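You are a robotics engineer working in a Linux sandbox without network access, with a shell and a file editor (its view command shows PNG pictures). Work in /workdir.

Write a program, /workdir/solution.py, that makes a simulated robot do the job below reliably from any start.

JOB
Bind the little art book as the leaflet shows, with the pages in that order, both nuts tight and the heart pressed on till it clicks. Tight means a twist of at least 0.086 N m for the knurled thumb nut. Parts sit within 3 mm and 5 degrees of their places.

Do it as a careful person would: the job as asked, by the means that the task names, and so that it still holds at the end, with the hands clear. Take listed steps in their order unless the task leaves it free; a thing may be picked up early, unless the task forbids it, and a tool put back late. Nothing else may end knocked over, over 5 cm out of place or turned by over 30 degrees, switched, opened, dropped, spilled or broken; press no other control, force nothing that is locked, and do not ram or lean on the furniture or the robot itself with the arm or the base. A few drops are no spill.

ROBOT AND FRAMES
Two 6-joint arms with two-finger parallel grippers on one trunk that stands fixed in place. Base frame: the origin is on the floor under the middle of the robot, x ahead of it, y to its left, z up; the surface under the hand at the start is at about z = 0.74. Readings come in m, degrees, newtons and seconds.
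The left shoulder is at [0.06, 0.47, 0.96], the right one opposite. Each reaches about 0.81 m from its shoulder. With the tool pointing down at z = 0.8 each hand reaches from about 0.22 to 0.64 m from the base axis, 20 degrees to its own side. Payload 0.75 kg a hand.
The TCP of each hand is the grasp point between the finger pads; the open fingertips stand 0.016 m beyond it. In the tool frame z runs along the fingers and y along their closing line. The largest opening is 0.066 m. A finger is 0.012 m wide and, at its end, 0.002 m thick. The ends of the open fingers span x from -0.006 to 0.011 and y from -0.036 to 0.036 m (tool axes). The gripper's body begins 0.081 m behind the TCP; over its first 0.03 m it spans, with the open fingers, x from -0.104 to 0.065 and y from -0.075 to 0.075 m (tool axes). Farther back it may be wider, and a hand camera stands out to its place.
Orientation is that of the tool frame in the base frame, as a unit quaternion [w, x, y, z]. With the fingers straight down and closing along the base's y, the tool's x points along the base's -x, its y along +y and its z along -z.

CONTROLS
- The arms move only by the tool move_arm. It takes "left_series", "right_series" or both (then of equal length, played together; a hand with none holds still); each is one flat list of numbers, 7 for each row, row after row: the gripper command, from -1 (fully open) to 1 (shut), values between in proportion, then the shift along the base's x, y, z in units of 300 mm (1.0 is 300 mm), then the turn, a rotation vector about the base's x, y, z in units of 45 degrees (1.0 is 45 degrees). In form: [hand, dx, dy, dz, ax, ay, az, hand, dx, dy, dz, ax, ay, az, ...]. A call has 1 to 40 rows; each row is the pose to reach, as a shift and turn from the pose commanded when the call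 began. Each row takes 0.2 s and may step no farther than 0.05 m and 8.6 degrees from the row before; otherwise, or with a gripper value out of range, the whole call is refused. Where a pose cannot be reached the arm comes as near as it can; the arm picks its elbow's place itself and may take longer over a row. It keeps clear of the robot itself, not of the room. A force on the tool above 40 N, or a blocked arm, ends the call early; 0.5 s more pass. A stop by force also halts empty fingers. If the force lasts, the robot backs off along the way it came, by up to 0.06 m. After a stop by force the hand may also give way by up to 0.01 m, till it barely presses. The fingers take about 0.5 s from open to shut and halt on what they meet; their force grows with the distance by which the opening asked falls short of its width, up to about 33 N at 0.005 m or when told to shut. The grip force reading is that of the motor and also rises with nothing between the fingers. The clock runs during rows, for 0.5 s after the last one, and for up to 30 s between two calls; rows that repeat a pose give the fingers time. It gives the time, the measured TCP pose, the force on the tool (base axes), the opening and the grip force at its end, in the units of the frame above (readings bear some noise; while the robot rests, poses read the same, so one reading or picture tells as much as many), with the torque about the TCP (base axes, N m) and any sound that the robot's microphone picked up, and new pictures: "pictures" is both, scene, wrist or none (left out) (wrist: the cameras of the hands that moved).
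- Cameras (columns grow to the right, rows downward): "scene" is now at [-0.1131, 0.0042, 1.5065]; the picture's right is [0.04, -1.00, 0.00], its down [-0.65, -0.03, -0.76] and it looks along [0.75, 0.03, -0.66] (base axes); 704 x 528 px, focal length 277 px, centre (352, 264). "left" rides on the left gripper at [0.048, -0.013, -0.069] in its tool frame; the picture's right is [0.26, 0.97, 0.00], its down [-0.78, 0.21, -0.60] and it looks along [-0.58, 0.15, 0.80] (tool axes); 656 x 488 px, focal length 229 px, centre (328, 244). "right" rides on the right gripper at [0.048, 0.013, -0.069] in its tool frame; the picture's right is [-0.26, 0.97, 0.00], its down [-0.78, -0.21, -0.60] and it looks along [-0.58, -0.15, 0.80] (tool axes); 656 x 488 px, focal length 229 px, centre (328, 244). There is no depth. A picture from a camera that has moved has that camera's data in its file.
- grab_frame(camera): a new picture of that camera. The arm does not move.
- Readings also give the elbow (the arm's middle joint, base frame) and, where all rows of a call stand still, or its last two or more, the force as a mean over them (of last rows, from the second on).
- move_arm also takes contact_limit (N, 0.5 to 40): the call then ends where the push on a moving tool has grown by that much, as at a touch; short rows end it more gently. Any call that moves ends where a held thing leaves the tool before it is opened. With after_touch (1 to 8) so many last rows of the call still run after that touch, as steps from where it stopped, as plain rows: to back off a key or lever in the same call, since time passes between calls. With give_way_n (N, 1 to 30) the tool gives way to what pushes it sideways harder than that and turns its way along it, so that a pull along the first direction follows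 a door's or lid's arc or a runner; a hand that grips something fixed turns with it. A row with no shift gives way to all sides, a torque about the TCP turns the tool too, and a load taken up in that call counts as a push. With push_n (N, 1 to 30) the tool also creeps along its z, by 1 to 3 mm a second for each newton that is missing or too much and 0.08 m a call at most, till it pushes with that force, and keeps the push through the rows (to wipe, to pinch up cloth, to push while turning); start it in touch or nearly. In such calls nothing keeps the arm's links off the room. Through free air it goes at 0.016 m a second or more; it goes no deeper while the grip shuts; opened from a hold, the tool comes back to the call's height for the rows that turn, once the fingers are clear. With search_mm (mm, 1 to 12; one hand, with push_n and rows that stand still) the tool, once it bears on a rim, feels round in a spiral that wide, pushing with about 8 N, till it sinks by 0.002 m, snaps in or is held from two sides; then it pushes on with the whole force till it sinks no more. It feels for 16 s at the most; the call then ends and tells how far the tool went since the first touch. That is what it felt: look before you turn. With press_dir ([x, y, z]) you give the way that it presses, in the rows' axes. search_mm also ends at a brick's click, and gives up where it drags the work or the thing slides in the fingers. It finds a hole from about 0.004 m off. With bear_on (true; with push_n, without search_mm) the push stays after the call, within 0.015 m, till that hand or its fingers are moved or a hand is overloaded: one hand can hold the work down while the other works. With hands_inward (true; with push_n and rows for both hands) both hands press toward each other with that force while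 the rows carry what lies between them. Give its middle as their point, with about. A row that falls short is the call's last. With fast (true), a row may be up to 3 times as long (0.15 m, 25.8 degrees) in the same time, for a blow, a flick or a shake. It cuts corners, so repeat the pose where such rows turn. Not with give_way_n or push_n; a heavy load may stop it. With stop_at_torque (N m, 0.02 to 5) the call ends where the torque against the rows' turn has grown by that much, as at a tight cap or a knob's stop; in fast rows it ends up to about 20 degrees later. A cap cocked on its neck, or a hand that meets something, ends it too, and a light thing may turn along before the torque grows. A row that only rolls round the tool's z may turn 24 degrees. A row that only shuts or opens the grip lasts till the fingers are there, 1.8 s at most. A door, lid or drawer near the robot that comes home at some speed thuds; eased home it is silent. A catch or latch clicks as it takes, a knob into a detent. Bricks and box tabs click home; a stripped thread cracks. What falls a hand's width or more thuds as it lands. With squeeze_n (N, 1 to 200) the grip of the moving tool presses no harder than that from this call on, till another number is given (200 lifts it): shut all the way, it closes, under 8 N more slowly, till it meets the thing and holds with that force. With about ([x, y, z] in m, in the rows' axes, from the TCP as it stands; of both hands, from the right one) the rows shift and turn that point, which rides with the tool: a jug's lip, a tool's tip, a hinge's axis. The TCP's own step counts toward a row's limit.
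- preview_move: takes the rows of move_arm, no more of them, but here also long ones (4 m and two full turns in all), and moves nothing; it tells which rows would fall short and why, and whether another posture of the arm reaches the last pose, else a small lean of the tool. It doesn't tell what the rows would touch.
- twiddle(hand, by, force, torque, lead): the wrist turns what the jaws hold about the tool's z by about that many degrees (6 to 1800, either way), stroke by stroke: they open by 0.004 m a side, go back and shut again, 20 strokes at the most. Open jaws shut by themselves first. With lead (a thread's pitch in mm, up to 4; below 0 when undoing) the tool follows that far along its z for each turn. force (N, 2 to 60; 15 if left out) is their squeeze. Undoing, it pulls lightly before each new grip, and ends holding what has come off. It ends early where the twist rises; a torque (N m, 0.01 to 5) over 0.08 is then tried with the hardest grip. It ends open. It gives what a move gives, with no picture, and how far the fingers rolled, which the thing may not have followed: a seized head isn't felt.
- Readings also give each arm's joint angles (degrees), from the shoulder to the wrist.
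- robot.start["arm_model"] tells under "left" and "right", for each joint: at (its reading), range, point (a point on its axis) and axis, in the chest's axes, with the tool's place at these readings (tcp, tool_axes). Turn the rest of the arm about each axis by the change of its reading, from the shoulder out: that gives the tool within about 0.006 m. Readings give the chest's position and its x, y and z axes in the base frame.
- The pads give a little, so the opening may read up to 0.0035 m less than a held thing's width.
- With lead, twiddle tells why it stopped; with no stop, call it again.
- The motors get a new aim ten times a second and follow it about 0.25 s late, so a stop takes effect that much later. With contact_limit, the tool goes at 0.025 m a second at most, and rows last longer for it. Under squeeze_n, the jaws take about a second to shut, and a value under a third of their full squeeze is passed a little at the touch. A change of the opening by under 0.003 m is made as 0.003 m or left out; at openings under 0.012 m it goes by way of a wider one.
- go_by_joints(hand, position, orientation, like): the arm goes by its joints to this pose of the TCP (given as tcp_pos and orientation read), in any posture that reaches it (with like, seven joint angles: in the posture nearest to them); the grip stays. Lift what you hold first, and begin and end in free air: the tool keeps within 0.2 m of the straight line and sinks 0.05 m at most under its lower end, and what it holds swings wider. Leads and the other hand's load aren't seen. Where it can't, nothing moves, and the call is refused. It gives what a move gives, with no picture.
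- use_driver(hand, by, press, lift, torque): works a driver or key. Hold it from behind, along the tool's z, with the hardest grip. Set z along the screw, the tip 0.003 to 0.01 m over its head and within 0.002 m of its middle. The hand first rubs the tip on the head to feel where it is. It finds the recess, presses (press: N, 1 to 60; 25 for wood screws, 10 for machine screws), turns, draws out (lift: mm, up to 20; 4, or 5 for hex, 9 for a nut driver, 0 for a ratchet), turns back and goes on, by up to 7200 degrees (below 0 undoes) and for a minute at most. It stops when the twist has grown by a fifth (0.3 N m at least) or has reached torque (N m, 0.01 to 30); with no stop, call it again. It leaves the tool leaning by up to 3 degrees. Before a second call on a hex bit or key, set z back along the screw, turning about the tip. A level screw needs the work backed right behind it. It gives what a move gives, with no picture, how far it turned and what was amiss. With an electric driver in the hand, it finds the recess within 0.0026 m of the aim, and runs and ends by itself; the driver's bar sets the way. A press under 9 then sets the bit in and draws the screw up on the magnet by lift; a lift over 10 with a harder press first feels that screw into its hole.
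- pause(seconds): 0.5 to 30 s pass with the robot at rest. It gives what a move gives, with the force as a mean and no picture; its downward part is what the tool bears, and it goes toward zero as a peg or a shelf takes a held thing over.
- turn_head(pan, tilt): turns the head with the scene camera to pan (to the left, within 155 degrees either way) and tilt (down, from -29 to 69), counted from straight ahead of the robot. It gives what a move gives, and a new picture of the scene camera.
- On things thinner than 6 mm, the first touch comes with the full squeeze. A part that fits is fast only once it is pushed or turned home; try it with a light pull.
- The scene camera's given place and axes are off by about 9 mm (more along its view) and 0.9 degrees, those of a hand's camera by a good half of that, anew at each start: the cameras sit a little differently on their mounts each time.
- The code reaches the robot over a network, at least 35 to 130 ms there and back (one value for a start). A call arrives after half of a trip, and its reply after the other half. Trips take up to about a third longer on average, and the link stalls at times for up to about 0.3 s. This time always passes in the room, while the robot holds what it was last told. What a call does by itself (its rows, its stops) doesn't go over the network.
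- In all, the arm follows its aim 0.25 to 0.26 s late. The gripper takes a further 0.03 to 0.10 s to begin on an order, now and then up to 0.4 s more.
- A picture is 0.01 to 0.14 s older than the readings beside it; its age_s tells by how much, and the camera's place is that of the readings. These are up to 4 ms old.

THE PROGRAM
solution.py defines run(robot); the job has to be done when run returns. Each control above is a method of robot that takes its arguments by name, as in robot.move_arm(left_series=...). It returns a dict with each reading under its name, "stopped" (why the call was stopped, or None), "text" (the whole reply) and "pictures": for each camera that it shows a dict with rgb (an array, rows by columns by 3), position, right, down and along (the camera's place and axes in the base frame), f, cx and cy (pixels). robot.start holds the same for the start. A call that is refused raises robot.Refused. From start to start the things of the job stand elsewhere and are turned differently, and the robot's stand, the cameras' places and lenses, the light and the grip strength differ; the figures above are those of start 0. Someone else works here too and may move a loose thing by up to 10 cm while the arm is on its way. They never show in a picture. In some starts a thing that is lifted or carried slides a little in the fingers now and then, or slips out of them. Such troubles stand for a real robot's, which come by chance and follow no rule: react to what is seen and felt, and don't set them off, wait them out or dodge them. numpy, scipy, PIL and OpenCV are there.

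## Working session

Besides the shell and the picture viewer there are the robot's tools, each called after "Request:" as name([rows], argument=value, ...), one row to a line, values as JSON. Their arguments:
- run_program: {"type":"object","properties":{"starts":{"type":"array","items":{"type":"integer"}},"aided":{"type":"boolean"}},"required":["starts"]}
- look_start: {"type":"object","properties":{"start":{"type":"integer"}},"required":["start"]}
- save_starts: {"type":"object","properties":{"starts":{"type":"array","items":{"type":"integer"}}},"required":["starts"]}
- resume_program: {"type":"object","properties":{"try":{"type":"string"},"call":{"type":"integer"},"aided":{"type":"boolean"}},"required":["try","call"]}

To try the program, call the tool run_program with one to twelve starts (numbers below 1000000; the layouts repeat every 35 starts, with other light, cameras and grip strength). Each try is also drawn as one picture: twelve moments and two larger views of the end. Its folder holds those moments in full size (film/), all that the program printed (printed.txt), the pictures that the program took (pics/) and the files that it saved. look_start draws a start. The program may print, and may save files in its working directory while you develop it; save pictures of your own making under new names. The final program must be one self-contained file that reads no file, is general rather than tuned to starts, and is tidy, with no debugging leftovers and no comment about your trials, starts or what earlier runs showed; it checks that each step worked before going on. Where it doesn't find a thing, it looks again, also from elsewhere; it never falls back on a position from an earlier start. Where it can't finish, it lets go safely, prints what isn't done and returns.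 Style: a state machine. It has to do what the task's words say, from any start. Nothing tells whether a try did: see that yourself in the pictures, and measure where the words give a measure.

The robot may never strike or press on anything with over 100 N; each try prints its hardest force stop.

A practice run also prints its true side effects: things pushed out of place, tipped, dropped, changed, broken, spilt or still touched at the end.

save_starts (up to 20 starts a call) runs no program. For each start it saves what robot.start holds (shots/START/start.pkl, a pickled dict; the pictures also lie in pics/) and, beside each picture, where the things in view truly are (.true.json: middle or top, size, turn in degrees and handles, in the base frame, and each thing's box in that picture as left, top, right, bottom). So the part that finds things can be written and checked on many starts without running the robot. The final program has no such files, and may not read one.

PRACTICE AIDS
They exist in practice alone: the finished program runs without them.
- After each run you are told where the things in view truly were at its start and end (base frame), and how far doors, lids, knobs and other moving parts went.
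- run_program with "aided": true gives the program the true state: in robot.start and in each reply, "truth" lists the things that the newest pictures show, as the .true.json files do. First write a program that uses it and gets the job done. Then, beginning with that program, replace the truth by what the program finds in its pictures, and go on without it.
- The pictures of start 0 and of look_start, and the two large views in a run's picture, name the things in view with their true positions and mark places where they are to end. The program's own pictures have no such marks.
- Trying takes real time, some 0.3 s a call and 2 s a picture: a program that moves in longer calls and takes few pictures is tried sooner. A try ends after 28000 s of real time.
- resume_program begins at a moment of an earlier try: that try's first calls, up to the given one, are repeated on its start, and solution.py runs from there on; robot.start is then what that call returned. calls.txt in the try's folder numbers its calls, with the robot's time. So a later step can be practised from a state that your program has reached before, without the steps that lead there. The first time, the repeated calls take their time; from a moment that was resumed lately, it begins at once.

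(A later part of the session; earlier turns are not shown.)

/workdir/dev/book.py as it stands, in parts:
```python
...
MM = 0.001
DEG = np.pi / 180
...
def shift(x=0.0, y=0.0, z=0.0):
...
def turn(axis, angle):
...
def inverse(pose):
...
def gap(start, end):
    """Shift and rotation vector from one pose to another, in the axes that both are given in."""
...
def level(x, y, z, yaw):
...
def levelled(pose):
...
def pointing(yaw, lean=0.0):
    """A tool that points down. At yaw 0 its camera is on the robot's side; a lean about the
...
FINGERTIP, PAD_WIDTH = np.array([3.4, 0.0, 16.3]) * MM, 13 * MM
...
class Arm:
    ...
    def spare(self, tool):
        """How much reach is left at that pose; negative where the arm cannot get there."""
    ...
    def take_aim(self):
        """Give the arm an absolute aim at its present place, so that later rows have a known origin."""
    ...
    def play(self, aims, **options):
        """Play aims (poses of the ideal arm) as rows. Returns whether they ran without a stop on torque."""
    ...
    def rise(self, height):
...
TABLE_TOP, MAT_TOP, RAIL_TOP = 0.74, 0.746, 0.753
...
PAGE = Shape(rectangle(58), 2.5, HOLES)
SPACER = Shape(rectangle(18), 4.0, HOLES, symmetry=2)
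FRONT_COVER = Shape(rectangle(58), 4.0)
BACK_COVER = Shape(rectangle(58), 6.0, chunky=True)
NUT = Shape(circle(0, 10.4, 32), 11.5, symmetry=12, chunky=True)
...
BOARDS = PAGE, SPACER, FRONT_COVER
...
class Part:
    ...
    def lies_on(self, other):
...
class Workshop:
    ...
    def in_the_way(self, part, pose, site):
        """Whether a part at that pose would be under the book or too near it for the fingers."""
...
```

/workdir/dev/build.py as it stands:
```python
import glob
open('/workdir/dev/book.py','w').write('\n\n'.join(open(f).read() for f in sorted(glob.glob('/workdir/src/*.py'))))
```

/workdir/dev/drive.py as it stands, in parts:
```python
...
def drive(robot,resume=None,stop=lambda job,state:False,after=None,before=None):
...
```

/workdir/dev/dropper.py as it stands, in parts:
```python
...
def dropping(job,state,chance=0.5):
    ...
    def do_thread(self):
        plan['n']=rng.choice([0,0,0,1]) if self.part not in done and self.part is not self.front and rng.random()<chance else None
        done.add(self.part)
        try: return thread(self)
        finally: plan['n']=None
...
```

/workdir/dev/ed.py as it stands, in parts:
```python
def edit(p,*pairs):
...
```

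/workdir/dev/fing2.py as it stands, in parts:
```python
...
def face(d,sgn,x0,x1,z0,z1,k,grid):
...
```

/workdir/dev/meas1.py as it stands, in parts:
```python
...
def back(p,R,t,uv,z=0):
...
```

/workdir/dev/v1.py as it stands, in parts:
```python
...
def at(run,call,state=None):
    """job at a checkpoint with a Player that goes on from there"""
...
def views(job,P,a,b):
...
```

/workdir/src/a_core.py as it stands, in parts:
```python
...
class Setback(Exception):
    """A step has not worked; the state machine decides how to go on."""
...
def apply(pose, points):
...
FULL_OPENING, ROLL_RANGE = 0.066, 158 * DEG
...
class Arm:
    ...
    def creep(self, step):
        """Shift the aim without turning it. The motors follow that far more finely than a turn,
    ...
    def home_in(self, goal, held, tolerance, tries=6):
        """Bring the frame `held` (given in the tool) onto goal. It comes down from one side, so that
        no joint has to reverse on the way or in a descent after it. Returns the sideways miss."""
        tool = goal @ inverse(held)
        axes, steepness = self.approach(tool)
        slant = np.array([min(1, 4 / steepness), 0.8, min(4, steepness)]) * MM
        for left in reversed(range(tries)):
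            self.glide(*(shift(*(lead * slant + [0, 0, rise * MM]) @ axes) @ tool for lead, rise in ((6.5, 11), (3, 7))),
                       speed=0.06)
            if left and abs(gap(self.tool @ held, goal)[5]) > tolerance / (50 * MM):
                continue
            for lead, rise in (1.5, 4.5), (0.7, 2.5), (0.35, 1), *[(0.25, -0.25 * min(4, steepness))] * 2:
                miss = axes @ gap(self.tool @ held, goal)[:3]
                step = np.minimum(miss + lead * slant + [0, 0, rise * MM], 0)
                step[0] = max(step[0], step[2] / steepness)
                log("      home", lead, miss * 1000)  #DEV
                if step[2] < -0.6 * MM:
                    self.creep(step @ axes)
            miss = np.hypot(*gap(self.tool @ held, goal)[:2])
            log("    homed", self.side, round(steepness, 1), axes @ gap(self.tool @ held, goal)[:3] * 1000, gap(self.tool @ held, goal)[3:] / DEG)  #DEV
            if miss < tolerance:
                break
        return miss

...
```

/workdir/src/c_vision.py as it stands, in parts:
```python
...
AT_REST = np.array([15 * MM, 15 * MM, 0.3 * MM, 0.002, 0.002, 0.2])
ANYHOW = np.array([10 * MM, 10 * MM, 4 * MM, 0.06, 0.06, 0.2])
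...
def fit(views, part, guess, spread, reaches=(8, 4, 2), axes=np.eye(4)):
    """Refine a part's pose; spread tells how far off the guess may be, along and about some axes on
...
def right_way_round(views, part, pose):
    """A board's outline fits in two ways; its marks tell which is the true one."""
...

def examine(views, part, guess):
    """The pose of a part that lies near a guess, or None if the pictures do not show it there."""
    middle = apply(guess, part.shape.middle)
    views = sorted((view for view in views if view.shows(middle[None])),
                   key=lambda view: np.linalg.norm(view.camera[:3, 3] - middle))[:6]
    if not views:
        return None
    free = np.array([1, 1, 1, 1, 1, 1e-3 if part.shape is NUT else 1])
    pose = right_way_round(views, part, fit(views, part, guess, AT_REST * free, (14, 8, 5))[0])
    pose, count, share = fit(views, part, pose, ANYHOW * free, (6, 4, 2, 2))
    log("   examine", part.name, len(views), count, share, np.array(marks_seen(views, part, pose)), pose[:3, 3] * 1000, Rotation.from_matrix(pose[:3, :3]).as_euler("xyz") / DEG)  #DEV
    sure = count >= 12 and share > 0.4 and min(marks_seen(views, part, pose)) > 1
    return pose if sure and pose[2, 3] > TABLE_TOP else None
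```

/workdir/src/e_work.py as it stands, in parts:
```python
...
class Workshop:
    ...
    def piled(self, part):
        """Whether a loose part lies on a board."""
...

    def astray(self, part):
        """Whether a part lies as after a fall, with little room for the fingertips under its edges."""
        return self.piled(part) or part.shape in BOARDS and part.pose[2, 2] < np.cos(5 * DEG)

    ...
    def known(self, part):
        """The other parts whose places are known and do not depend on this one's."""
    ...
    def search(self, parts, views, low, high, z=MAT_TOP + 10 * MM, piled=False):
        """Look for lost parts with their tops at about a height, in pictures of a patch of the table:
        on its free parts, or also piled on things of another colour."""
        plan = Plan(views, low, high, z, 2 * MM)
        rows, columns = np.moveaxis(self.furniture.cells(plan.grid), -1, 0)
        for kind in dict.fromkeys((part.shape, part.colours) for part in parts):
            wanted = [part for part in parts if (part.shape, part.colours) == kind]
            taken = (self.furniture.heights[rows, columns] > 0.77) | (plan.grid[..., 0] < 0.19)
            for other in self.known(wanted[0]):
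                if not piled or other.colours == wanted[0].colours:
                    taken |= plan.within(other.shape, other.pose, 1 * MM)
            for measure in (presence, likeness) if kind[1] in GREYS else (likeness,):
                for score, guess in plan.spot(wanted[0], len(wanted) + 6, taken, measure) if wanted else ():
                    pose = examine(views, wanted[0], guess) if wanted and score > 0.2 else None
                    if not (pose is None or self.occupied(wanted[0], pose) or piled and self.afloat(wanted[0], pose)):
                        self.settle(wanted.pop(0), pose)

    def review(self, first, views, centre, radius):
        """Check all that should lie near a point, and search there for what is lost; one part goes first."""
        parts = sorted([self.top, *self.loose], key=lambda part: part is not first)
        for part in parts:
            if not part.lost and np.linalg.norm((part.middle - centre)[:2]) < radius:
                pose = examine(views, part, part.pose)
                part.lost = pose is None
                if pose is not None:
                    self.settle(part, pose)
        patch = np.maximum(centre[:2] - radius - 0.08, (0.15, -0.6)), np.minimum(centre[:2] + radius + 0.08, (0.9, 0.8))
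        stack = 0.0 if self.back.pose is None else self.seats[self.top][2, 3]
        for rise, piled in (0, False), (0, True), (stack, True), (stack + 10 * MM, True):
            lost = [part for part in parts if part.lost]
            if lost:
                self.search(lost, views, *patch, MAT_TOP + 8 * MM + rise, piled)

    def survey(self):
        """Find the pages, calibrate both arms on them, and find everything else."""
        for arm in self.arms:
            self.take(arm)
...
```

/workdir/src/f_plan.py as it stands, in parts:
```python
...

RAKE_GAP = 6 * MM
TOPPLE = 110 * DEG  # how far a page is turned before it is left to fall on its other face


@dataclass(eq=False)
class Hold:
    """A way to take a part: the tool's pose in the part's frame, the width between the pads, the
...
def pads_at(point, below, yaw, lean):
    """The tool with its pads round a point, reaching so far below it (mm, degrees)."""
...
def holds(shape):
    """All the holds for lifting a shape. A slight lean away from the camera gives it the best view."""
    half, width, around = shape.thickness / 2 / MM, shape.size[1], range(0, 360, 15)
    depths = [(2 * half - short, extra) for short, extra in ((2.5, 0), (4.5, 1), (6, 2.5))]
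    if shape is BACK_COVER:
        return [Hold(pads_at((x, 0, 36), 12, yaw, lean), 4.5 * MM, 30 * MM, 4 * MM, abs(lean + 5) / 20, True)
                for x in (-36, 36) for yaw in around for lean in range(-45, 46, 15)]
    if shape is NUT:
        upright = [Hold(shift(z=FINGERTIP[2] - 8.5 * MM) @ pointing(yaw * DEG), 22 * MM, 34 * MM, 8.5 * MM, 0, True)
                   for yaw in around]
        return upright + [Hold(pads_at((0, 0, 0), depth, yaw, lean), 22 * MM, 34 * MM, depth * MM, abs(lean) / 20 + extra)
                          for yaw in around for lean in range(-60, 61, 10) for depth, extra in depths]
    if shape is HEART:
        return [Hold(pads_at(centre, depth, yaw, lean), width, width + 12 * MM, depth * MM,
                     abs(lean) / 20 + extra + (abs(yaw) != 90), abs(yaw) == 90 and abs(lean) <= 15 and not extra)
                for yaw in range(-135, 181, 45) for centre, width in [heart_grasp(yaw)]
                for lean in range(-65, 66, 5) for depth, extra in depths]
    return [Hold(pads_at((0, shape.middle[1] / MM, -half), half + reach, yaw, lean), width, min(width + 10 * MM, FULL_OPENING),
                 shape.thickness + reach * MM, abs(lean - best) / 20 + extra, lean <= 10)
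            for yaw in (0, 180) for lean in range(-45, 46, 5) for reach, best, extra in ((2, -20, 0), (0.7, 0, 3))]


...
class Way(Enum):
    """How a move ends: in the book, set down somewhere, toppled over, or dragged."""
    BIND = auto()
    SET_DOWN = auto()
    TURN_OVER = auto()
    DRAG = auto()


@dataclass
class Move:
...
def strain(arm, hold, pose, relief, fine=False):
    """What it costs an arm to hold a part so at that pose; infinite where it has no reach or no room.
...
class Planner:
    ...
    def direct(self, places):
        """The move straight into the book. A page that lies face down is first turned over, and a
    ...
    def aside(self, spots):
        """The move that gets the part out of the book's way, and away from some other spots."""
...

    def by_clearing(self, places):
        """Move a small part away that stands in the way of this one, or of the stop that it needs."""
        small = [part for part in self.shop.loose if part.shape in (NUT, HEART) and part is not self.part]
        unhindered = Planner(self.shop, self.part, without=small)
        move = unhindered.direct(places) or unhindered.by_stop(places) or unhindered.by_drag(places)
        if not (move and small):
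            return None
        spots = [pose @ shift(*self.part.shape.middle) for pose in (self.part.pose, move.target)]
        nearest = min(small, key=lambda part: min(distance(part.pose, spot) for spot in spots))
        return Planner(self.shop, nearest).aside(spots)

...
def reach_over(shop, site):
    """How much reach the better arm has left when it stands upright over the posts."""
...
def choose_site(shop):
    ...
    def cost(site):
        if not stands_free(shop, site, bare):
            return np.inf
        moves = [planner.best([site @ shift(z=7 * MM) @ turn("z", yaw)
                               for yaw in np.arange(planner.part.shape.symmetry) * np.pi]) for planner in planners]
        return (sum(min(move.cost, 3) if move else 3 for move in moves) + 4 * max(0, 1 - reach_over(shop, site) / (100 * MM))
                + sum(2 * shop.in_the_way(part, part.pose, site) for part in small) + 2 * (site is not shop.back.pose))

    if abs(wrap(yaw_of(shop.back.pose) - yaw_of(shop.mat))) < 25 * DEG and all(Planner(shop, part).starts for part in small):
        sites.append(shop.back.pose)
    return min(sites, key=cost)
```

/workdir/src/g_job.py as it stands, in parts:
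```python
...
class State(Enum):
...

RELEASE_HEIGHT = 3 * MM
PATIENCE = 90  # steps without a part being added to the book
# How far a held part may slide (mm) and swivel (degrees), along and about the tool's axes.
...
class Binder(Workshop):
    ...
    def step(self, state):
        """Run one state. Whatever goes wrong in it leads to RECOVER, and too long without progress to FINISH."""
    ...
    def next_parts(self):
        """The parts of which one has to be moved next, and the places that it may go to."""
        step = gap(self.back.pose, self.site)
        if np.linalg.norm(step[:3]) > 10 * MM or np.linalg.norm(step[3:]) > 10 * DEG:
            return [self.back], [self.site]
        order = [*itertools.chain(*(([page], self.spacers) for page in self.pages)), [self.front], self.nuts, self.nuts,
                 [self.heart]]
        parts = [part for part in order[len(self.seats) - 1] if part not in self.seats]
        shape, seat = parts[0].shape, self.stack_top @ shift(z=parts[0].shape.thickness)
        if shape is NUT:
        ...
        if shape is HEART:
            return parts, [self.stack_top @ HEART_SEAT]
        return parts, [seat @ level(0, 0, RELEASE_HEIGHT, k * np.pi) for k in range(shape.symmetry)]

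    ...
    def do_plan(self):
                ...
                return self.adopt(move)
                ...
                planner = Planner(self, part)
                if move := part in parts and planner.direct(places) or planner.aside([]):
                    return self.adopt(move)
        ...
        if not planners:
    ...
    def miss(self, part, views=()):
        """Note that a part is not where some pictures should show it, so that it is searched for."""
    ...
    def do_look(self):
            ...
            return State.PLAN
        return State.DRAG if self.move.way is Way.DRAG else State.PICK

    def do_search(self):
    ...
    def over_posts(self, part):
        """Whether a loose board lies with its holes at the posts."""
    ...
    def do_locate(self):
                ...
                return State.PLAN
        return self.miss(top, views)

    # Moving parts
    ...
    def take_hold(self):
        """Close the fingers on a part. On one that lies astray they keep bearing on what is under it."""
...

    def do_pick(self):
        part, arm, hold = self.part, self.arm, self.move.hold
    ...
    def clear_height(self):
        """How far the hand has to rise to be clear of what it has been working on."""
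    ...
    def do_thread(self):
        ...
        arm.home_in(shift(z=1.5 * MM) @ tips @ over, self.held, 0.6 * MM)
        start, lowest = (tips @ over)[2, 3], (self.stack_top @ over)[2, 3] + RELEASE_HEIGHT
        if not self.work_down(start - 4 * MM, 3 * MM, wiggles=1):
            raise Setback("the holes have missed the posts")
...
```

```bash
cd /workdir; sed -n 1,118p src/a_core.py; cat dev/ed.py
```

```text
"""Bind the art book: stack pages, spacers and front cover on the posts, screw on the nuts, press on the heart."""

import contextlib
import functools
import itertools
from dataclasses import dataclass, replace
from enum import Enum, auto

import cv2
import numpy as np
from scipy.ndimage import gaussian_filter1d, map_coordinates
from scipy.spatial.transform import Rotation

np.set_printoptions(linewidth=200, suppress=True)  #DEV
MM = 0.001
DEG = np.pi / 180


def log(*a):  #DEV
    with open("notes.txt", "a") as f:  #DEV
        print(*[np.round(x, 2) if isinstance(x, (np.ndarray, float, np.floating)) else x for x in a], file=f)  #DEV


class Setback(Exception):
    """A step has not worked; the state machine decides how to go on."""


# ---------------------------------------------------------------------------------------------
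# Poses, as 4 x 4 matrices
# ---------------------------------------------------------------------------------------------

def shift(x=0.0, y=0.0, z=0.0):
    pose = np.eye(4)
    pose[:3, 3] = x, y, z
    return pose


def turn(axis, angle):
    i, j = {"x": (1, 2), "y": (2, 0), "z": (0, 1)}[axis]
    pose = np.eye(4)
    pose[i, i] = pose[j, j] = np.cos(angle)
    pose[j, i], pose[i, j] = np.sin(angle), -np.sin(angle)
    return pose


def rigid(position, rotation):
    pose = shift(*position)
    pose[:3, :3] = rotation
    return pose


def nudge(step):
    """The pose for a shift (step[:3]) and a rotation vector (step[3:])."""
    return rigid(step[:3], cv2.Rodrigues(np.array(step[3:], float))[0])


def inverse(pose):
    return rigid(-pose[:3, 3] @ pose[:3, :3], pose[:3, :3].T)


def apply(pose, points):
    return np.asarray(points) @ pose[:3, :3].T + pose[:3, 3]


def gap(start, end):
    """Shift and rotation vector from one pose to another, in the axes that both are given in."""
    rotation = Rotation.from_matrix(end[:3, :3] @ start[:3, :3].T)
    return np.r_[end[:3, 3] - start[:3, 3], rotation.as_rotvec()]


def moved(pose, step):
    """The pose after a step as gap gives it."""
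    return rigid(pose[:3, 3] + step[:3], nudge(step)[:3, :3] @ pose[:3, :3])


def level(x, y, z, yaw):
    return shift(x, y, z) @ turn("z", yaw)


def yaw_of(pose):
    return np.arctan2(pose[1, 0], pose[0, 0])


def levelled(pose):
    return level(*pose[:3, 3], yaw_of(pose))


def wrap(angle):
    return (angle + np.pi) % (2 * np.pi) - np.pi


def distance(a, b):
    """Distance of two poses as seen from above."""
    return np.hypot(*(a[:2, 3] - b[:2, 3]))


def pointing(yaw, lean=0.0):
    """A tool that points down. At yaw 0 its camera is on the robot's side; a lean about the
    closing line takes the wrist toward the camera's side."""
    return turn("z", yaw) @ turn("y", np.pi - lean)


# ---------------------------------------------------------------------------------------------
# The arms
# ---------------------------------------------------------------------------------------------

UPPER_ARM = np.array([0.06, 0.0, 0.3])
FOREARM, HAND = 0.3, 0.1998
WRIST_REACH = 0.595
FULL_OPENING, ROLL_RANGE = 0.066, 158 * DEG
FINGERTIP, PAD_WIDTH = np.array([3.4, 0.0, 16.3]) * MM, 13 * MM
LINK_MASSES = 0.8, 0.7, 0.9
# A joint trails its aim by sag + sense * friction; both grow with the joint's load (deg, deg / N m).
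SAG = np.array([[0, -0.146, 0.457, 0.016, 0, 0], [0, -0.139, -0.3, -0.67, -0.24, 0]]) * DEG
COMPLIANCE = np.array([1.2, 0.22, 0.27, 1.0, 0.35, 7.0]) * DEG
FRICTION = np.array([[0.18, 0.104, 0.2, 0.05, 0.05, 0.3], [0, 0.081, 0.053, 0.34, 0.39, 0]]) * DEG


def edit(p,*pairs):
    p='/workdir/src/'+p; s=open(p).read()
    for a,b in pairs:
        assert s.count(a)==1,(p,a,s.count(a)); s=s.replace(a,b)
    open(p,'w').write(s)
def between(p,a,b,new):
    p='/workdir/src/'+p; s=open(p).read(); assert s.count(a)==1,(a,s.count(a)); i=s.index(a); j=s.index(b,i+1); open(p,'w').write(s[:i]+new+s[j:])
```

```bash
cd /workdir; cp -r src old/src_058a; python3 - <<'E'
import sys; sys.path.insert(0,'/workdir/dev')
from ed import *
edit('c_vision.py',("def examine(views, part, guess):\n    \"\"\"The pose of a part that lies near a guess, or None if the pictures do not show it there.\"\"\"\n",
'''def tilted(views, part, guess):
    """A better guess than a level one, for a board that may lean on something."""
    middle, spread = shift(*part.shape.middle), np.array([15 * MM] * 3 + [0.4, 0.2, 0.2])
    fits = [fit(views, part, shift(z=part.shape.size[1] / 3 * abs(np.sin(tilt))) @ guess @ middle @ turn("x", tilt)
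                @ inverse(middle), spread, (36, 24, 14, 8, 4), axes=middle) for tilt in np.arange(-60, 61, 30) * DEG]
    return max(fits, key=lambda found: found[1])[0]


def examine(views, part, guess, leaning=False):
    """The pose of a part that lies near a guess, or None if the pictures do not show it there."""
'''),
("    free = np.array([1, 1, 1, 1, 1, 1e-3 if part.shape is NUT else 1])\n","    guess = tilted(views, part, guess) if leaning else guess\n    free = np.array([1, 1, 1, 1, 1, 1e-3 if part.shape is NUT else 1])\n"))
edit('e_work.py',
('''                    pose = examine(views, wanted[0], guess) if wanted and score > 0.2 else None
''','''                    leaning = piled and kind[0] in BOARDS
                    pose = examine(views, wanted[0], guess, leaning) if wanted and score > 0.2 else None
'''),
('''    def astray(self, part):''','''    def covered(self, part):
        """Whether a loose part lies on this one."""
        return part.pose is not None and any(other.lies_on(part) for other in self.known(part) if other not in self.seats)

    def astray(self, part):'''),
('''        """Check all that should lie near a point, and search there for what is lost; one part goes first."""''',
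'''        """Check all that should lie near a point, and search there for what is lost; one part goes
        first. What has had another part fall on it cannot be seen well, and is taken to be where it was."""'''),
('''                self.search(lost, views, *patch, MAT_TOP + 8 * MM + rise, piled)
''','''                self.search(lost, views, *patch, MAT_TOP + 8 * MM + rise, piled)
        for part in parts:
            if part.lost and (part is not first or part is self.top):
                part.lost = not self.covered(part)
'''))
edit('f_plan.py',
('''    """How a move ends: in the book, set down somewhere, toppled over, or dragged."""''','''    """How a move ends: in the book, set down somewhere, toppled over, dragged by an edge, or slid by its face."""'''),
("    DRAG = auto()\n","    DRAG = auto()\n    SLIDE = auto()\n"),
('''    def by_clearing(self, places):''','''    def by_sliding(self):
        """Lay a leaning board flatter: slide it up onto what it leans on or, if it stands steeply, away from that."""
        part, moves = self.part, []
        slopes = part.pose[2, :2]
        axis = abs(slopes).argmax()
        sense = np.sign(slopes[axis]) * (1 if abs(slopes[axis]) < np.sin(40 * DEG) else -1)
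        point = part.middle + 0.35 * sense * part.shape.size[axis] * part.pose[:3, axis]
        way = sense * levelled(part.pose)[:3, axis]
        for arm, side in itertools.product(self.shop.arms, (1, -1)) if abs(slopes[axis]) > np.sin(10 * DEG) else ():
            tool = shift(*point) @ pointing(np.arctan2(way[1], way[0]) + side * np.pi / 2) @ shift(*-FINGERTIP)
            hold, target = Hold(inverse(part.pose) @ tool, 0.0, 0.0, 6 * MM, 0.0), shift(*30 * MM * way) @ part.pose
            cost = strain(arm, hold, shift(z=3 * MM) @ part.pose, self.relief)
            if cost < np.inf and arm.spare(target @ hold.tool) > 0:
                moves.append(Move(part, arm, hold, target, Way.SLIDE, cost))
        return min(moves, key=lambda move: move.cost, default=None)

    def by_clearing(self, places):'''))
edit('g_job.py',
("    DRAG = auto()\n","    DRAG = auto()\n    SLIDE = auto()\n"),
("planner.direct(places) or planner.aside([]):","planner.direct(places) or planner.aside([]) or planner.by_sliding():"),
("        return State.DRAG if self.move.way is Way.DRAG else State.PICK\n","        return {Way.DRAG: State.DRAG, Way.SLIDE: State.SLIDE}.get(self.move.way, State.PICK)\n"),
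("        return self.miss(top, views)\n","        return State.PLAN if self.covered(top) else self.miss(top, views)\n"),
('''    def do_pick(self):''','''    def do_slide(self):
        arm, way = self.arm, gap(self.part.pose, self.move.target)[:3]
        self.take_hold()
        arm.play([shift(*share * way) @ arm.aim for share in np.linspace(0, 1, 12)], push_n=4)
        arm.take_aim()
        arm.rise(self.clear_height())
        return self.miss(self.part)

    def do_pick(self):'''))
E
python3 dev/build.py; cd dev; cat > y5.py <<'E'
from v1 import *
import sys,time
quiet=lambda *a:None
loud=book.log
for s,call,end in (141,328,344),(143,301,316),(146,193,208),(147,324,339),(149,210,226),(150,198,214),(155,199,214),(157,283,298):
    if sys.argv[1:] and str(s) not in sys.argv[1:]: continue
    book.log=loud if sys.argv[1:] else quiet
    job,st,P=at(f'057_start{s}',call,'SEARCH'); V=views(job,P,call,end); t=time.time()
    job.review(job.part,list(V.values())+job.clues,job.trouble,0.12); p=job.part
    print(s,p.name,'lost',[x.name for x in job.parts if x.lost],p.middle*1000,Rotation.from_matrix(p.pose[:3,:3]).as_euler('xyz')/DEG,'piled',job.piled(p),'over',job.over_posts(p),'%.0fs'%(time.time()-t))
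    if not p.lost:
        st=job.do_plan(); m=job.move; print('   ',st,m.part.name,m.arm.side,m.way,m.target[:3,3]*1000,round(m.cost,2),job.complaints)
E
python3 y5.py
```

```text
141 purple page lost [] [264.69  77.49 756.97] [ 24.11  -1.03 -87.16] piled True over False 1s
    State.LOOK purple page left Way.SLIDE [312.88  80.03 765.14] 0.0 []
143 purple page lost [] [286.65 102.27 754.32] [ 23.28  -0.72 -87.51] piled True over False 1s
    State.LOOK purple page left Way.SLIDE [334.97 104.47 762.22] 0.0 []
146 spacer lost [] [ 497.89 -112.02  759.38] [ 1.39 -0.06 91.56] piled True over False 3s
    State.LOOK spacer right Way.BIND [371.37  57.8  761.5 ] 0.34 []
147 purple page lost [] [315.07 446.33 758.69] [ -6.63   0.51 -86.39] piled True over False 3s
    State.LOOK purple page left Way.BIND [398.7  267.68 764.  ] 0.01 []
149 blue page lost [] [297.23  64.53 754.41] [  0.16  -0.25 -91.77] piled True over False 6s
    State.LOOK blue page left Way.BIND [328.95  65.61 757.5 ] 0.5 []
150 blue page lost [] [317.75  60.27 753.85] [ -3.14   0.23 -91.75] piled True over False 5s
    State.LOOK blue page left Way.BIND [331.06  64.56 757.5 ] 0.0 []
155 blue page lost [] [371.83 287.5  753.93] [  0.33   5.51 -91.04] piled False over False 1s
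    State.LOOK blue page left Way.BIND [300.15 104.   757.5 ] 0.0 []
157 purple page lost [] [346.63 270.28 756.98] [ 16.23   0.07 -87.98] piled True over False 1s
    State.LOOK purple page left Way.SET_DOWN [526.38 412.09 755.18] 0.51 []
```

```bash
cd /workdir; python3 - <<'E'
import sys; sys.path.insert(0,'/workdir/dev')
from ed import *
edit('c_vision.py',("def examine(views, part, guess, leaning=False):\n    \"\"\"The pose of a part that lies near a guess, or None if the pictures do not show it there.\"\"\"",
"def examine(views, part, guess):\n    \"\"\"The pose of a part that lies near a guess, or None if the pictures do not show it there.\n    A board that has gone missing may have fallen, and need not lie level.\"\"\""),
("    guess = tilted(views, part, guess) if leaning else guess\n",""),
("""    pose = right_way_round(views, part, fit(views, part, guess, AT_REST * free, (14, 8, 5))[0])
    pose, count, share = fit(views, part, pose, ANYHOW * free, (6, 4, 2, 2))
""","""    fallen, fits = part.shape in BOARDS and part.lost and part.pose is not None, []
    for start in (guess, tilted(views, part, guess)) if fallen else (guess,):
        pose = right_way_round(views, part, fit(views, part, start, AT_REST * free, (14, 8, 5))[0])
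        fits.append(fit(views, part, pose, ANYHOW * free, (6, 4, 2, 2)))
    pose, count, share = max(fits, key=lambda found: found[1])
"""))
edit('e_work.py',
('''                    leaning = piled and kind[0] in BOARDS
                    pose = examine(views, wanted[0], guess, leaning) if wanted and score > 0.2 else None
''','''                    pose = examine(views, wanted[0], guess) if wanted and score > 0.2 else None
'''))
E
python3 dev/build.py; cd dev; python3 y5.py;  python3 y5.py 150 | grep "blue\|State"
```

```text
141 purple page lost [] [264.7   77.43 756.94] [ 24.07  -0.98 -87.11] piled True over False 1s
    State.LOOK purple page left Way.SLIDE [312.89  80.01 765.09] 0.0 []
143 purple page lost [] [286.65 102.27 754.32] [ 23.28  -0.72 -87.51] piled True over False 1s
    State.LOOK purple page left Way.SLIDE [334.97 104.47 762.22] 0.0 []
146 spacer lost [] [ 497.89 -112.02  759.38] [ 1.39 -0.06 91.56] piled True over False 3s
    State.LOOK spacer right Way.BIND [371.37  57.8  761.5 ] 0.34 []
147 purple page lost [] [315.07 446.33 758.69] [ -6.63   0.51 -86.39] piled True over False 3s
    State.LOOK purple page left Way.BIND [398.7  267.68 764.  ] 0.01 []
149 blue page lost [] [297.23  64.53 754.41] [  0.16  -0.25 -91.77] piled True over False 6s
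    State.LOOK blue page left Way.BIND [328.95  65.61 757.5 ] 0.5 []
150 blue page lost [] [307.92  59.23 775.18] [ 48.52   0.35 -91.63] piled True over False 6s
    State.LOOK blue page left Way.SLIDE [291.18  59.61 790.16] 0.0 []
155 blue page lost [] [371.83 287.5  753.93] [  0.33   5.51 -91.04] piled False over False 1s
    State.LOOK blue page left Way.BIND [300.15 104.   757.5 ] 0.0 []
157 purple page lost [] [346.63 270.26 756.99] [ 16.31   0.11 -87.98] piled True over False 1s
    State.LOOK purple page left Way.SET_DOWN [526.38 412.09 755.18] 0.51 []
   examine blue page 2 98 0.72 [6.18 1.93] [321.16  58.76 790.16] [ 48.52   0.35 -91.63]
150 blue page lost [] [307.92  59.23 775.18] [ 48.52   0.35 -91.63] piled True over False 5s
PLAN blue page left SLIDE [307.92  59.23 775.18] [291.18  59.61 790.16] 0.0
    State.LOOK blue page left Way.SLIDE [291.18  59.61 790.16] 0.0 []
```

```bash
cd /workdir; python3 - <<'E'
import sys; sys.path.insert(0,'/workdir/dev')
from ed import *
edit('f_plan.py',
("""    return [Hold(pads_at((0, shape.middle[1] / MM, -half), half + reach, yaw, lean), width, min(width + 10 * MM, FULL_OPENING),
                 shape.thickness + reach * MM, abs(lean - best) / 20 + extra, lean <= 10)
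            for yaw in (0, 180) for lean in range(-45, 46, 5) for reach, best, extra in ((2, -20, 0), (0.7, 0, 3))]
""","""    reaches = (RELEASE_HEIGHT[shape] / MM - 1, -20, 0), (2, -20, 0.5), (0.7, 0, 3)
    return [Hold(pads_at((0, shape.middle[1] / MM, -half), half + reach, yaw, lean), width, min(width + 10 * MM, FULL_OPENING),
                 shape.thickness + reach * MM, abs(lean - best) / 20 + extra, lean <= 10)
            for yaw in (0, 180) for lean in range(-45, 46, 5) for reach, best, extra in reaches[::1 if shape is PAGE else 2]]
"""),
("RAKE_GAP = 6 * MM\n","""RAKE_GAP = 6 * MM
# How far over its seat a board is let go; the fingertips, which reach below it, have to stay above the stack.
RELEASE_HEIGHT = {PAGE: 5.5 * MM, SPACER: 3 * MM, FRONT_COVER: 3 * MM}
"""),
("""    parts get most easily and a hand can stand upright over both posts.\"\"\"""","""    parts get most easily, a hand can stand upright over both posts, and there is room in front of it.\"\"\""""),
("""        return (sum(min(move.cost, 3) if move else 3 for move in moves) + 4 * max(0, 1 - reach_over(shop, site) / (100 * MM))
                + sum(2 * shop.in_the_way(part, part.pose, site) for part in small) + 2 * (site is not shop.back.pose))
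""","""        return (sum(min(move.cost, 3) if move else 3 for move in moves)
                + np.interp(reach_over(shop, site) / MM, (30, 50, 100), (6, 2, 0))
                + np.interp(apply(site, BACK_COVER.middle)[0], (0.27, 0.345), (4.5, 0))
                + sum(2 * shop.in_the_way(part, part.pose, site) for part in small) + 2 * (site is not shop.back.pose))
"""))
edit('g_job.py',("RELEASE_HEIGHT = 3 * MM\n",""),
("level(0, 0, RELEASE_HEIGHT, k * np.pi)","level(0, 0, RELEASE_HEIGHT[shape], k * np.pi)"),
("(self.stack_top @ over)[2, 3] + RELEASE_HEIGHT\n","(self.stack_top @ over)[2, 3] + RELEASE_HEIGHT[self.part.shape]\n"))
edit('a_core.py',
("""                    self.creep(step @ axes)
""","""                    height = self.tool[2, 3] + step[2]
                    self.creep(step @ axes)
                    if self.tool[2, 3] > height + 8 * MM:
                        raise Setback("something holds the hand up")
"""))
E
python3 dev/build.py; cat > dev/y6.py <<'E'
import glob,re,numpy as np
L=[]
for f in sorted(glob.glob('/workdir/runs/05[1457]*/notes.txt')):
    prev=None
    for l in open(f):
        if l.startswith('      home '):
            z=float(re.search(r'\[(.*)\]',l).group(1).split()[2]); lead=l.split()[1]
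            if lead=='0.7' and prev is not None: L.append((z,prev,f[-24:-10]))
            prev=z if lead=='1.5' else None
L.sort(); print(len(L),L[:14])
E
python3 dev/y6.py; cat > solution.py <<'E'
import sys; sys.path.insert(0,'/workdir/dev')
from drive import *
def run(robot):
    drive(robot,resume=('057_start141',350,'PLAN'),stop=lambda job,state: len(job.seats)>3)
E
```

```text
3648 [(-21.4, -21.09, 's/057_start141'), (-20.22, -21.47, 's/057_start141'), (-20.15, -21.38, 's/057_start141'), (-20.14, -21.78, 's/057_start141'), (-13.64, -17.36, 'ns/051_start79'), (-13.53, -15.12, 's/054_start110'), (-13.29, -15.08, 'ns/054_start87'), (-13.25, -15.05, 'ns/055_start87'), (-12.99, -18.33, 'ns/055_start70'), (-12.99, -15.9, 'ns/054_start70'), (-12.82, -16.55, 'ns/054_start80'), (-12.72, -17.45, 'ns/054_start70'), (-12.7, -15.4, 'ns/055_start70'), (-12.65, -15.36, 'ns/054_start70')]
```

Request:
resume_program(try="057_start141", call=350)

```text
start 141: the program ran to its end; ended at 734 s after 88 calls; force stops 4, the hardest at 56 N; side effects: none; picture: runs/058_start141/film.png
truly, at the start (base frame, m): back cover middle [0.516, 0.11, 0.777], turned -170.0 degrees; painted page middle [0.404, 0.288, 0.756], turned -87.0 degrees; spacer strip middle [0.278, -0.21, 0.755], turned -89.0 degrees; painted page middle [0.3, 0.431, 0.756], turned -91.0 degrees; spacer strip middle [0.324, -0.209, 0.755], turned -89.0 degrees; painted page middle [0.412, -0.062, 0.756], turned -87.0 degrees; spacer strip middle [0.37, -0.208, 0.755], turned -89.0 degrees; painted page middle [0.5, 0.436, 0.756], turned -91.0 degrees; spacer strip middle [0.416, -0.206, 0.755], turned -89.0 degrees; painted page middle [0.312, -0.064, 0.756], turned -87.0 degrees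; spacer strip middle [0.462, -0.205, 0.755], turned -89.0 degrees; painted page middle [0.304, 0.286, 0.756], turned -91.0 degrees; spacer strip middle [0.508, -0.204, 0.755], turned -89.0 degrees; painted page middle [0.4, 0.433, 0.756], turned -87.0 degrees; spacer strip middle [0.554, -0.203, 0.755], turned -89.0 degrees; front cover middle [0.512, -0.059, 0.757], turned -89.0 degrees
truly, at the end (base frame, m): back cover middle [0.302, 0.074, 0.777], turned -88.0 degrees; painted page middle [0.303, 0.073, 0.755], turned -87.0 degrees; spacer strip middle [0.278, -0.21, 0.755], turned -89.0 degrees; painted page middle [0.302, 0.073, 0.762], turned -87.0 degrees; spacer strip middle [0.324, -0.209, 0.755], turned -89.0 degrees; painted page middle [0.412, -0.062, 0.756], turned -87.0 degrees; spacer strip middle [0.37, -0.208, 0.755], turned -89.0 degrees; painted page middle [0.5, 0.436, 0.756], turned -91.0 degrees; spacer strip middle [0.416, -0.207, 0.755], turned -89.0 degrees; painted page middle [0.312, -0.064, 0.756], turned -87.0 degrees; spacer strip middle [0.462, -0.205, 0.755], turned -89.0 degrees; painted page middle [0.304, 0.286, 0.756], turned -91.0 degrees; spacer strip middle [0.508, -0.204, 0.755], turned -89.0 degrees; painted page middle [0.4, 0.433, 0.756], turned -87.0 degrees; spacer strip middle [0.322, 0.074, 0.756], turned -87.0 degrees; front cover middle [0.512, -0.059, 0.757], turned -89.0 degrees
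```

```bash
cd /workdir; grep -v "      home\|examine \(nut\|heart\|green\|yellow\)" runs/058_start141/notes.txt | cut -c1-170 | head -80;  cat > solution.py <<'E'
import sys; sys.path.insert(0,'/workdir/dev')
from drive import *
def run(robot):
    drive(robot,resume=('057_start150',198,'SEARCH'),stop=lambda job,state: len(job.seats)>1)
E
```

```text
PLAN purple page left SLIDE [264.7   77.47 756.93] [312.91  80.   765.07] 0.0
@ 350 LOOK 0
   examine purple page 2 138 0.86 [4.58 1.96] [282.81  78.43 764.62] [ 24.1   -1.13 -87.24]
  seen [-0.13 -0.09 -0.45] [-0.12 -0.08 -0.08]
   grain 18.9 5.62
@ 355 SLIDE 6
    homed left 1.8 [ 0.32 -0.41 -0.22] [ 0.1   0.29 -0.14]
  sunk 0.02 [ 0.36  0.15 -0.02]
@ 367 SEARCH 24
   examine spacer 5 69 0.2 [2.49 2.18] [319.47  73.66 756.96] [-7.27 -1.03 84.31]
   examine purple page 5 312 0.82 [6.97 1.97] [299.07  80.75 764.39] [ 17.59  -2.57 -83.78]
   examine spacer 5 294 0.84 [2.5  2.98] [324.66  73.62 757.76] [-1.12 -0.24 92.87]
   examine purple page 5 304 0.8 [6.99 1.97] [299.05  80.74 764.38] [ 17.61  -2.56 -83.77]
  searched 0.12 5 []
@ 382 LOCATE 39
   examine spacer 2 114 0.75 [2.5  2.87] [324.75  73.62 757.88] [ 0.91 -0.47 92.91]
  located [ 0.1   0.   -0.62] [0.42 0.93 0.05]
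@ 387 PLAN 44
PLAN purple page right BIND [280.13  78.4  758.33] [324.75  73.62 766.5 ] 0.52
@ 387 LOOK 44
   examine purple page 2 155 0.84 [6.73 1.96] [299.28  80.38 764.91] [ 16.66  -2.01 -83.61]
  seen [ 0.22 -0.36  0.53] [0.44 1.   0.13]
   grain 32.47 7.83
@ 393 PICK 55
    homed right 2.1 [0.08 0.22 0.54] [-0.46 -0.23 -0.12]
  sunk 1.03 [ 0.46  0.07 -1.03]
  gripped 57.0 15.7
  lifted 57.0
@ 406 THREAD 65
  in hand 75 0.91 [ 0.17  0.09 -0.05  0.02 -1.08 -0.02]
  beside 79.32 [-24.  24.  20.] 0.0
  in hand 80 0.98 [ 0.14  0.05 -0.08 -0.09 -1.09 -0.02]
  posts [0.94 0.94] [-0.22 -0.43  0.69] -0.78
    homed right 3.2 [ 0.25 -0.75  0.63] [-0.19 -0.07 -0.29]
    homed right 3.2 [0.63 0.4  1.18] [ 0.07 -0.09 -0.33]
    homed right 3.2 [-0.41 -0.3  -0.04] [-0.22  0.09 -0.41]
  threaded [-0.7  -0.38  5.73] 0.7 [0.7 1.4 1.5]
@ 436 SEAT 78
  seated 74 0.8 [ 0.27 -0.08 -0.48] [ 0.27 -0.48 -0.26]
  posts [1.   0.65] [ 0.2   0.11 -0.11] 0.09
@ 438 PLAN 78
```

Request:
resume_program(try="057_start150", call=198)

```text
start 150: the program ran to its end; ended at 486 s after 101 calls; force stops 0; side effects: none; picture: runs/059_start150/film.png
truly, at the start (base frame, m): back cover middle [0.574, 0.009, 0.777], turned -129.0 degrees; painted page middle [0.43, 0.207, 0.756], turned -89.0 degrees; spacer strip middle [0.281, -0.285, 0.755], turned -91.0 degrees; painted page middle [0.334, 0.354, 0.756], turned -93.0 degrees; spacer strip middle [0.327, -0.286, 0.755], turned -91.0 degrees; painted page middle [0.422, -0.143, 0.756], turned -89.0 degrees; spacer strip middle [0.373, -0.287, 0.755], turned -91.0 degrees; painted page middle [0.533, 0.349, 0.756], turned -93.0 degrees; spacer strip middle [0.419, -0.288, 0.755], turned -91.0 degrees; painted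 page middle [0.322, -0.141, 0.756], turned -89.0 degrees; spacer strip middle [0.465, -0.289, 0.755], turned -91.0 degrees; painted page middle [0.33, 0.209, 0.756], turned -93.0 degrees; spacer strip middle [0.51, -0.29, 0.755], turned -91.0 degrees; painted page middle [0.433, 0.352, 0.756], turned -89.0 degrees; spacer strip middle [0.556, -0.291, 0.755], turned -91.0 degrees; front cover middle [0.522, -0.145, 0.757], turned -91.0 degrees
truly, at the end (base frame, m): back cover middle [0.312, 0.07, 0.777], turned -90.0 degrees; painted page middle [0.312, 0.071, 0.755], turned -91.0 degrees; spacer strip middle [0.281, -0.285, 0.755], turned -91.0 degrees; painted page middle [0.334, 0.354, 0.756], turned -93.0 degrees; spacer strip middle [0.327, -0.286, 0.755], turned -91.0 degrees; painted page middle [0.422, -0.143, 0.756], turned -89.0 degrees; spacer strip middle [0.373, -0.287, 0.755], turned -91.0 degrees; painted page middle [0.533, 0.349, 0.756], turned -93.0 degrees; spacer strip middle [0.419, -0.288, 0.755], turned -91.0 degrees; painted page middle [0.322, -0.141, 0.756], turned -89.0 degrees; spacer strip middle [0.465, -0.289, 0.755], turned -91.0 degrees; painted page middle [0.33, 0.209, 0.756], turned -93.0 degrees; spacer strip middle [0.51, -0.29, 0.755], turned -91.0 degrees; painted page middle [0.433, 0.352, 0.756], turned -89.0 degrees; spacer strip middle [0.556, -0.291, 0.755], turned -91.0 degrees; front cover middle [0.522, -0.145, 0.757], turned -91.0 degrees
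```

```bash
cd /workdir; grep -v "      home\|examine \(nut\|heart\|green\|yellow\|back\)" runs/059_start150/notes.txt | cut -c1-170 | head -70
```

```text
   examine blue page 2 93 0.67 [5.96 1.91] [321.14  58.92 789.88] [ 48.66   0.32 -91.81]
  searched 0.12 5 []
@ 214 LOCATE 16
@ 220 PLAN 23
PLAN blue page left SLIDE [307.94  59.43 774.86] [291.16  59.87 789.88] 0.0
@ 220 LOOK 25
   examine blue page 2 132 0.75 [3.18 1.92] [321.1   58.2  790.67] [ 48.63   0.23 -91.65]
  seen [-0.04 -0.73  0.79] [-0.09  0.04  0.16]
   grain 27.16 5.74
@ 225 SLIDE 28
    homed left 2.0 [ 0.23 -0.13  0.53] [-0.   -0.01 -0.  ]
  sunk 0.45 [ 0.26 -0.24 -0.45]
@ 237 SEARCH 34
   examine blue page 2 135 0.95 [6.46 1.98] [319.45  57.91 754.84] [  1.26  -0.37 -91.82]
  searched 0.12 5 []
@ 253 LOCATE 52
@ 259 PLAN 58
PLAN blue page left BIND [299.46  58.55 754.4 ] [331.06  64.56 760.  ] 0.75
@ 259 LOOK 60
   examine blue page 2 149 0.9 [6.56 1.99] [319.66  58.   754.17] [  0.14   0.1  -91.67]
  seen [ 0.21  0.08 -0.67] [0.51 1.1  0.15]
   grain 26.7 4.16
@ 264 PICK 63
    homed left 1.5 [-0.16  0.22 -0.22] [ 0.02 -0.01 -0.18]
  sunk 1.54 [-1.14  0.31 -1.54]
  gripped 57.4 13.3
  lifted 57.4
@ 276 THREAD 68
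  in hand 74 0.92 [-0.74 -0.08  1.56  0.01 -0.37  0.01]
  beside 81.82 [-54.  18.  35.] 15.0
  in hand 79 0.98 [-0.92 -0.06  1.57 -0.26 -0.08 -0.1 ]
  posts [0.82 0.88] [ 1.13  0.26 -0.57] 0.13
    homed left 1.9 [0.26 0.42 0.73] [-0.16 -0.02 -0.13]
  threaded [0.8  2.9  4.74] 0.65 [-0.2  0.3  0.4]
@ 297 SEAT 82
  seated 78 0.85 [-0.24 -0.17 -0.88] [ 0.2   0.08 -0.02]
  posts [0.94 0.82] [-0.27 -0.04 -1.38] -0.04
@ 299 PLAN 83
```

```bash
cd /workdir; cp -r src old/src_060; sed -i 's/ and self.part is not self.front and rng/ and rng/' dev/dropper.py; cat > solution.py <<'E'
import sys; sys.path.insert(0,'/workdir/dev')
from dropper import *
def run(robot):
    drive(robot,before=lambda job,state: dropping(job,state,0.35),stop=lambda job,state: len(job.seats)>15)
E
```

```text
(no output)
```

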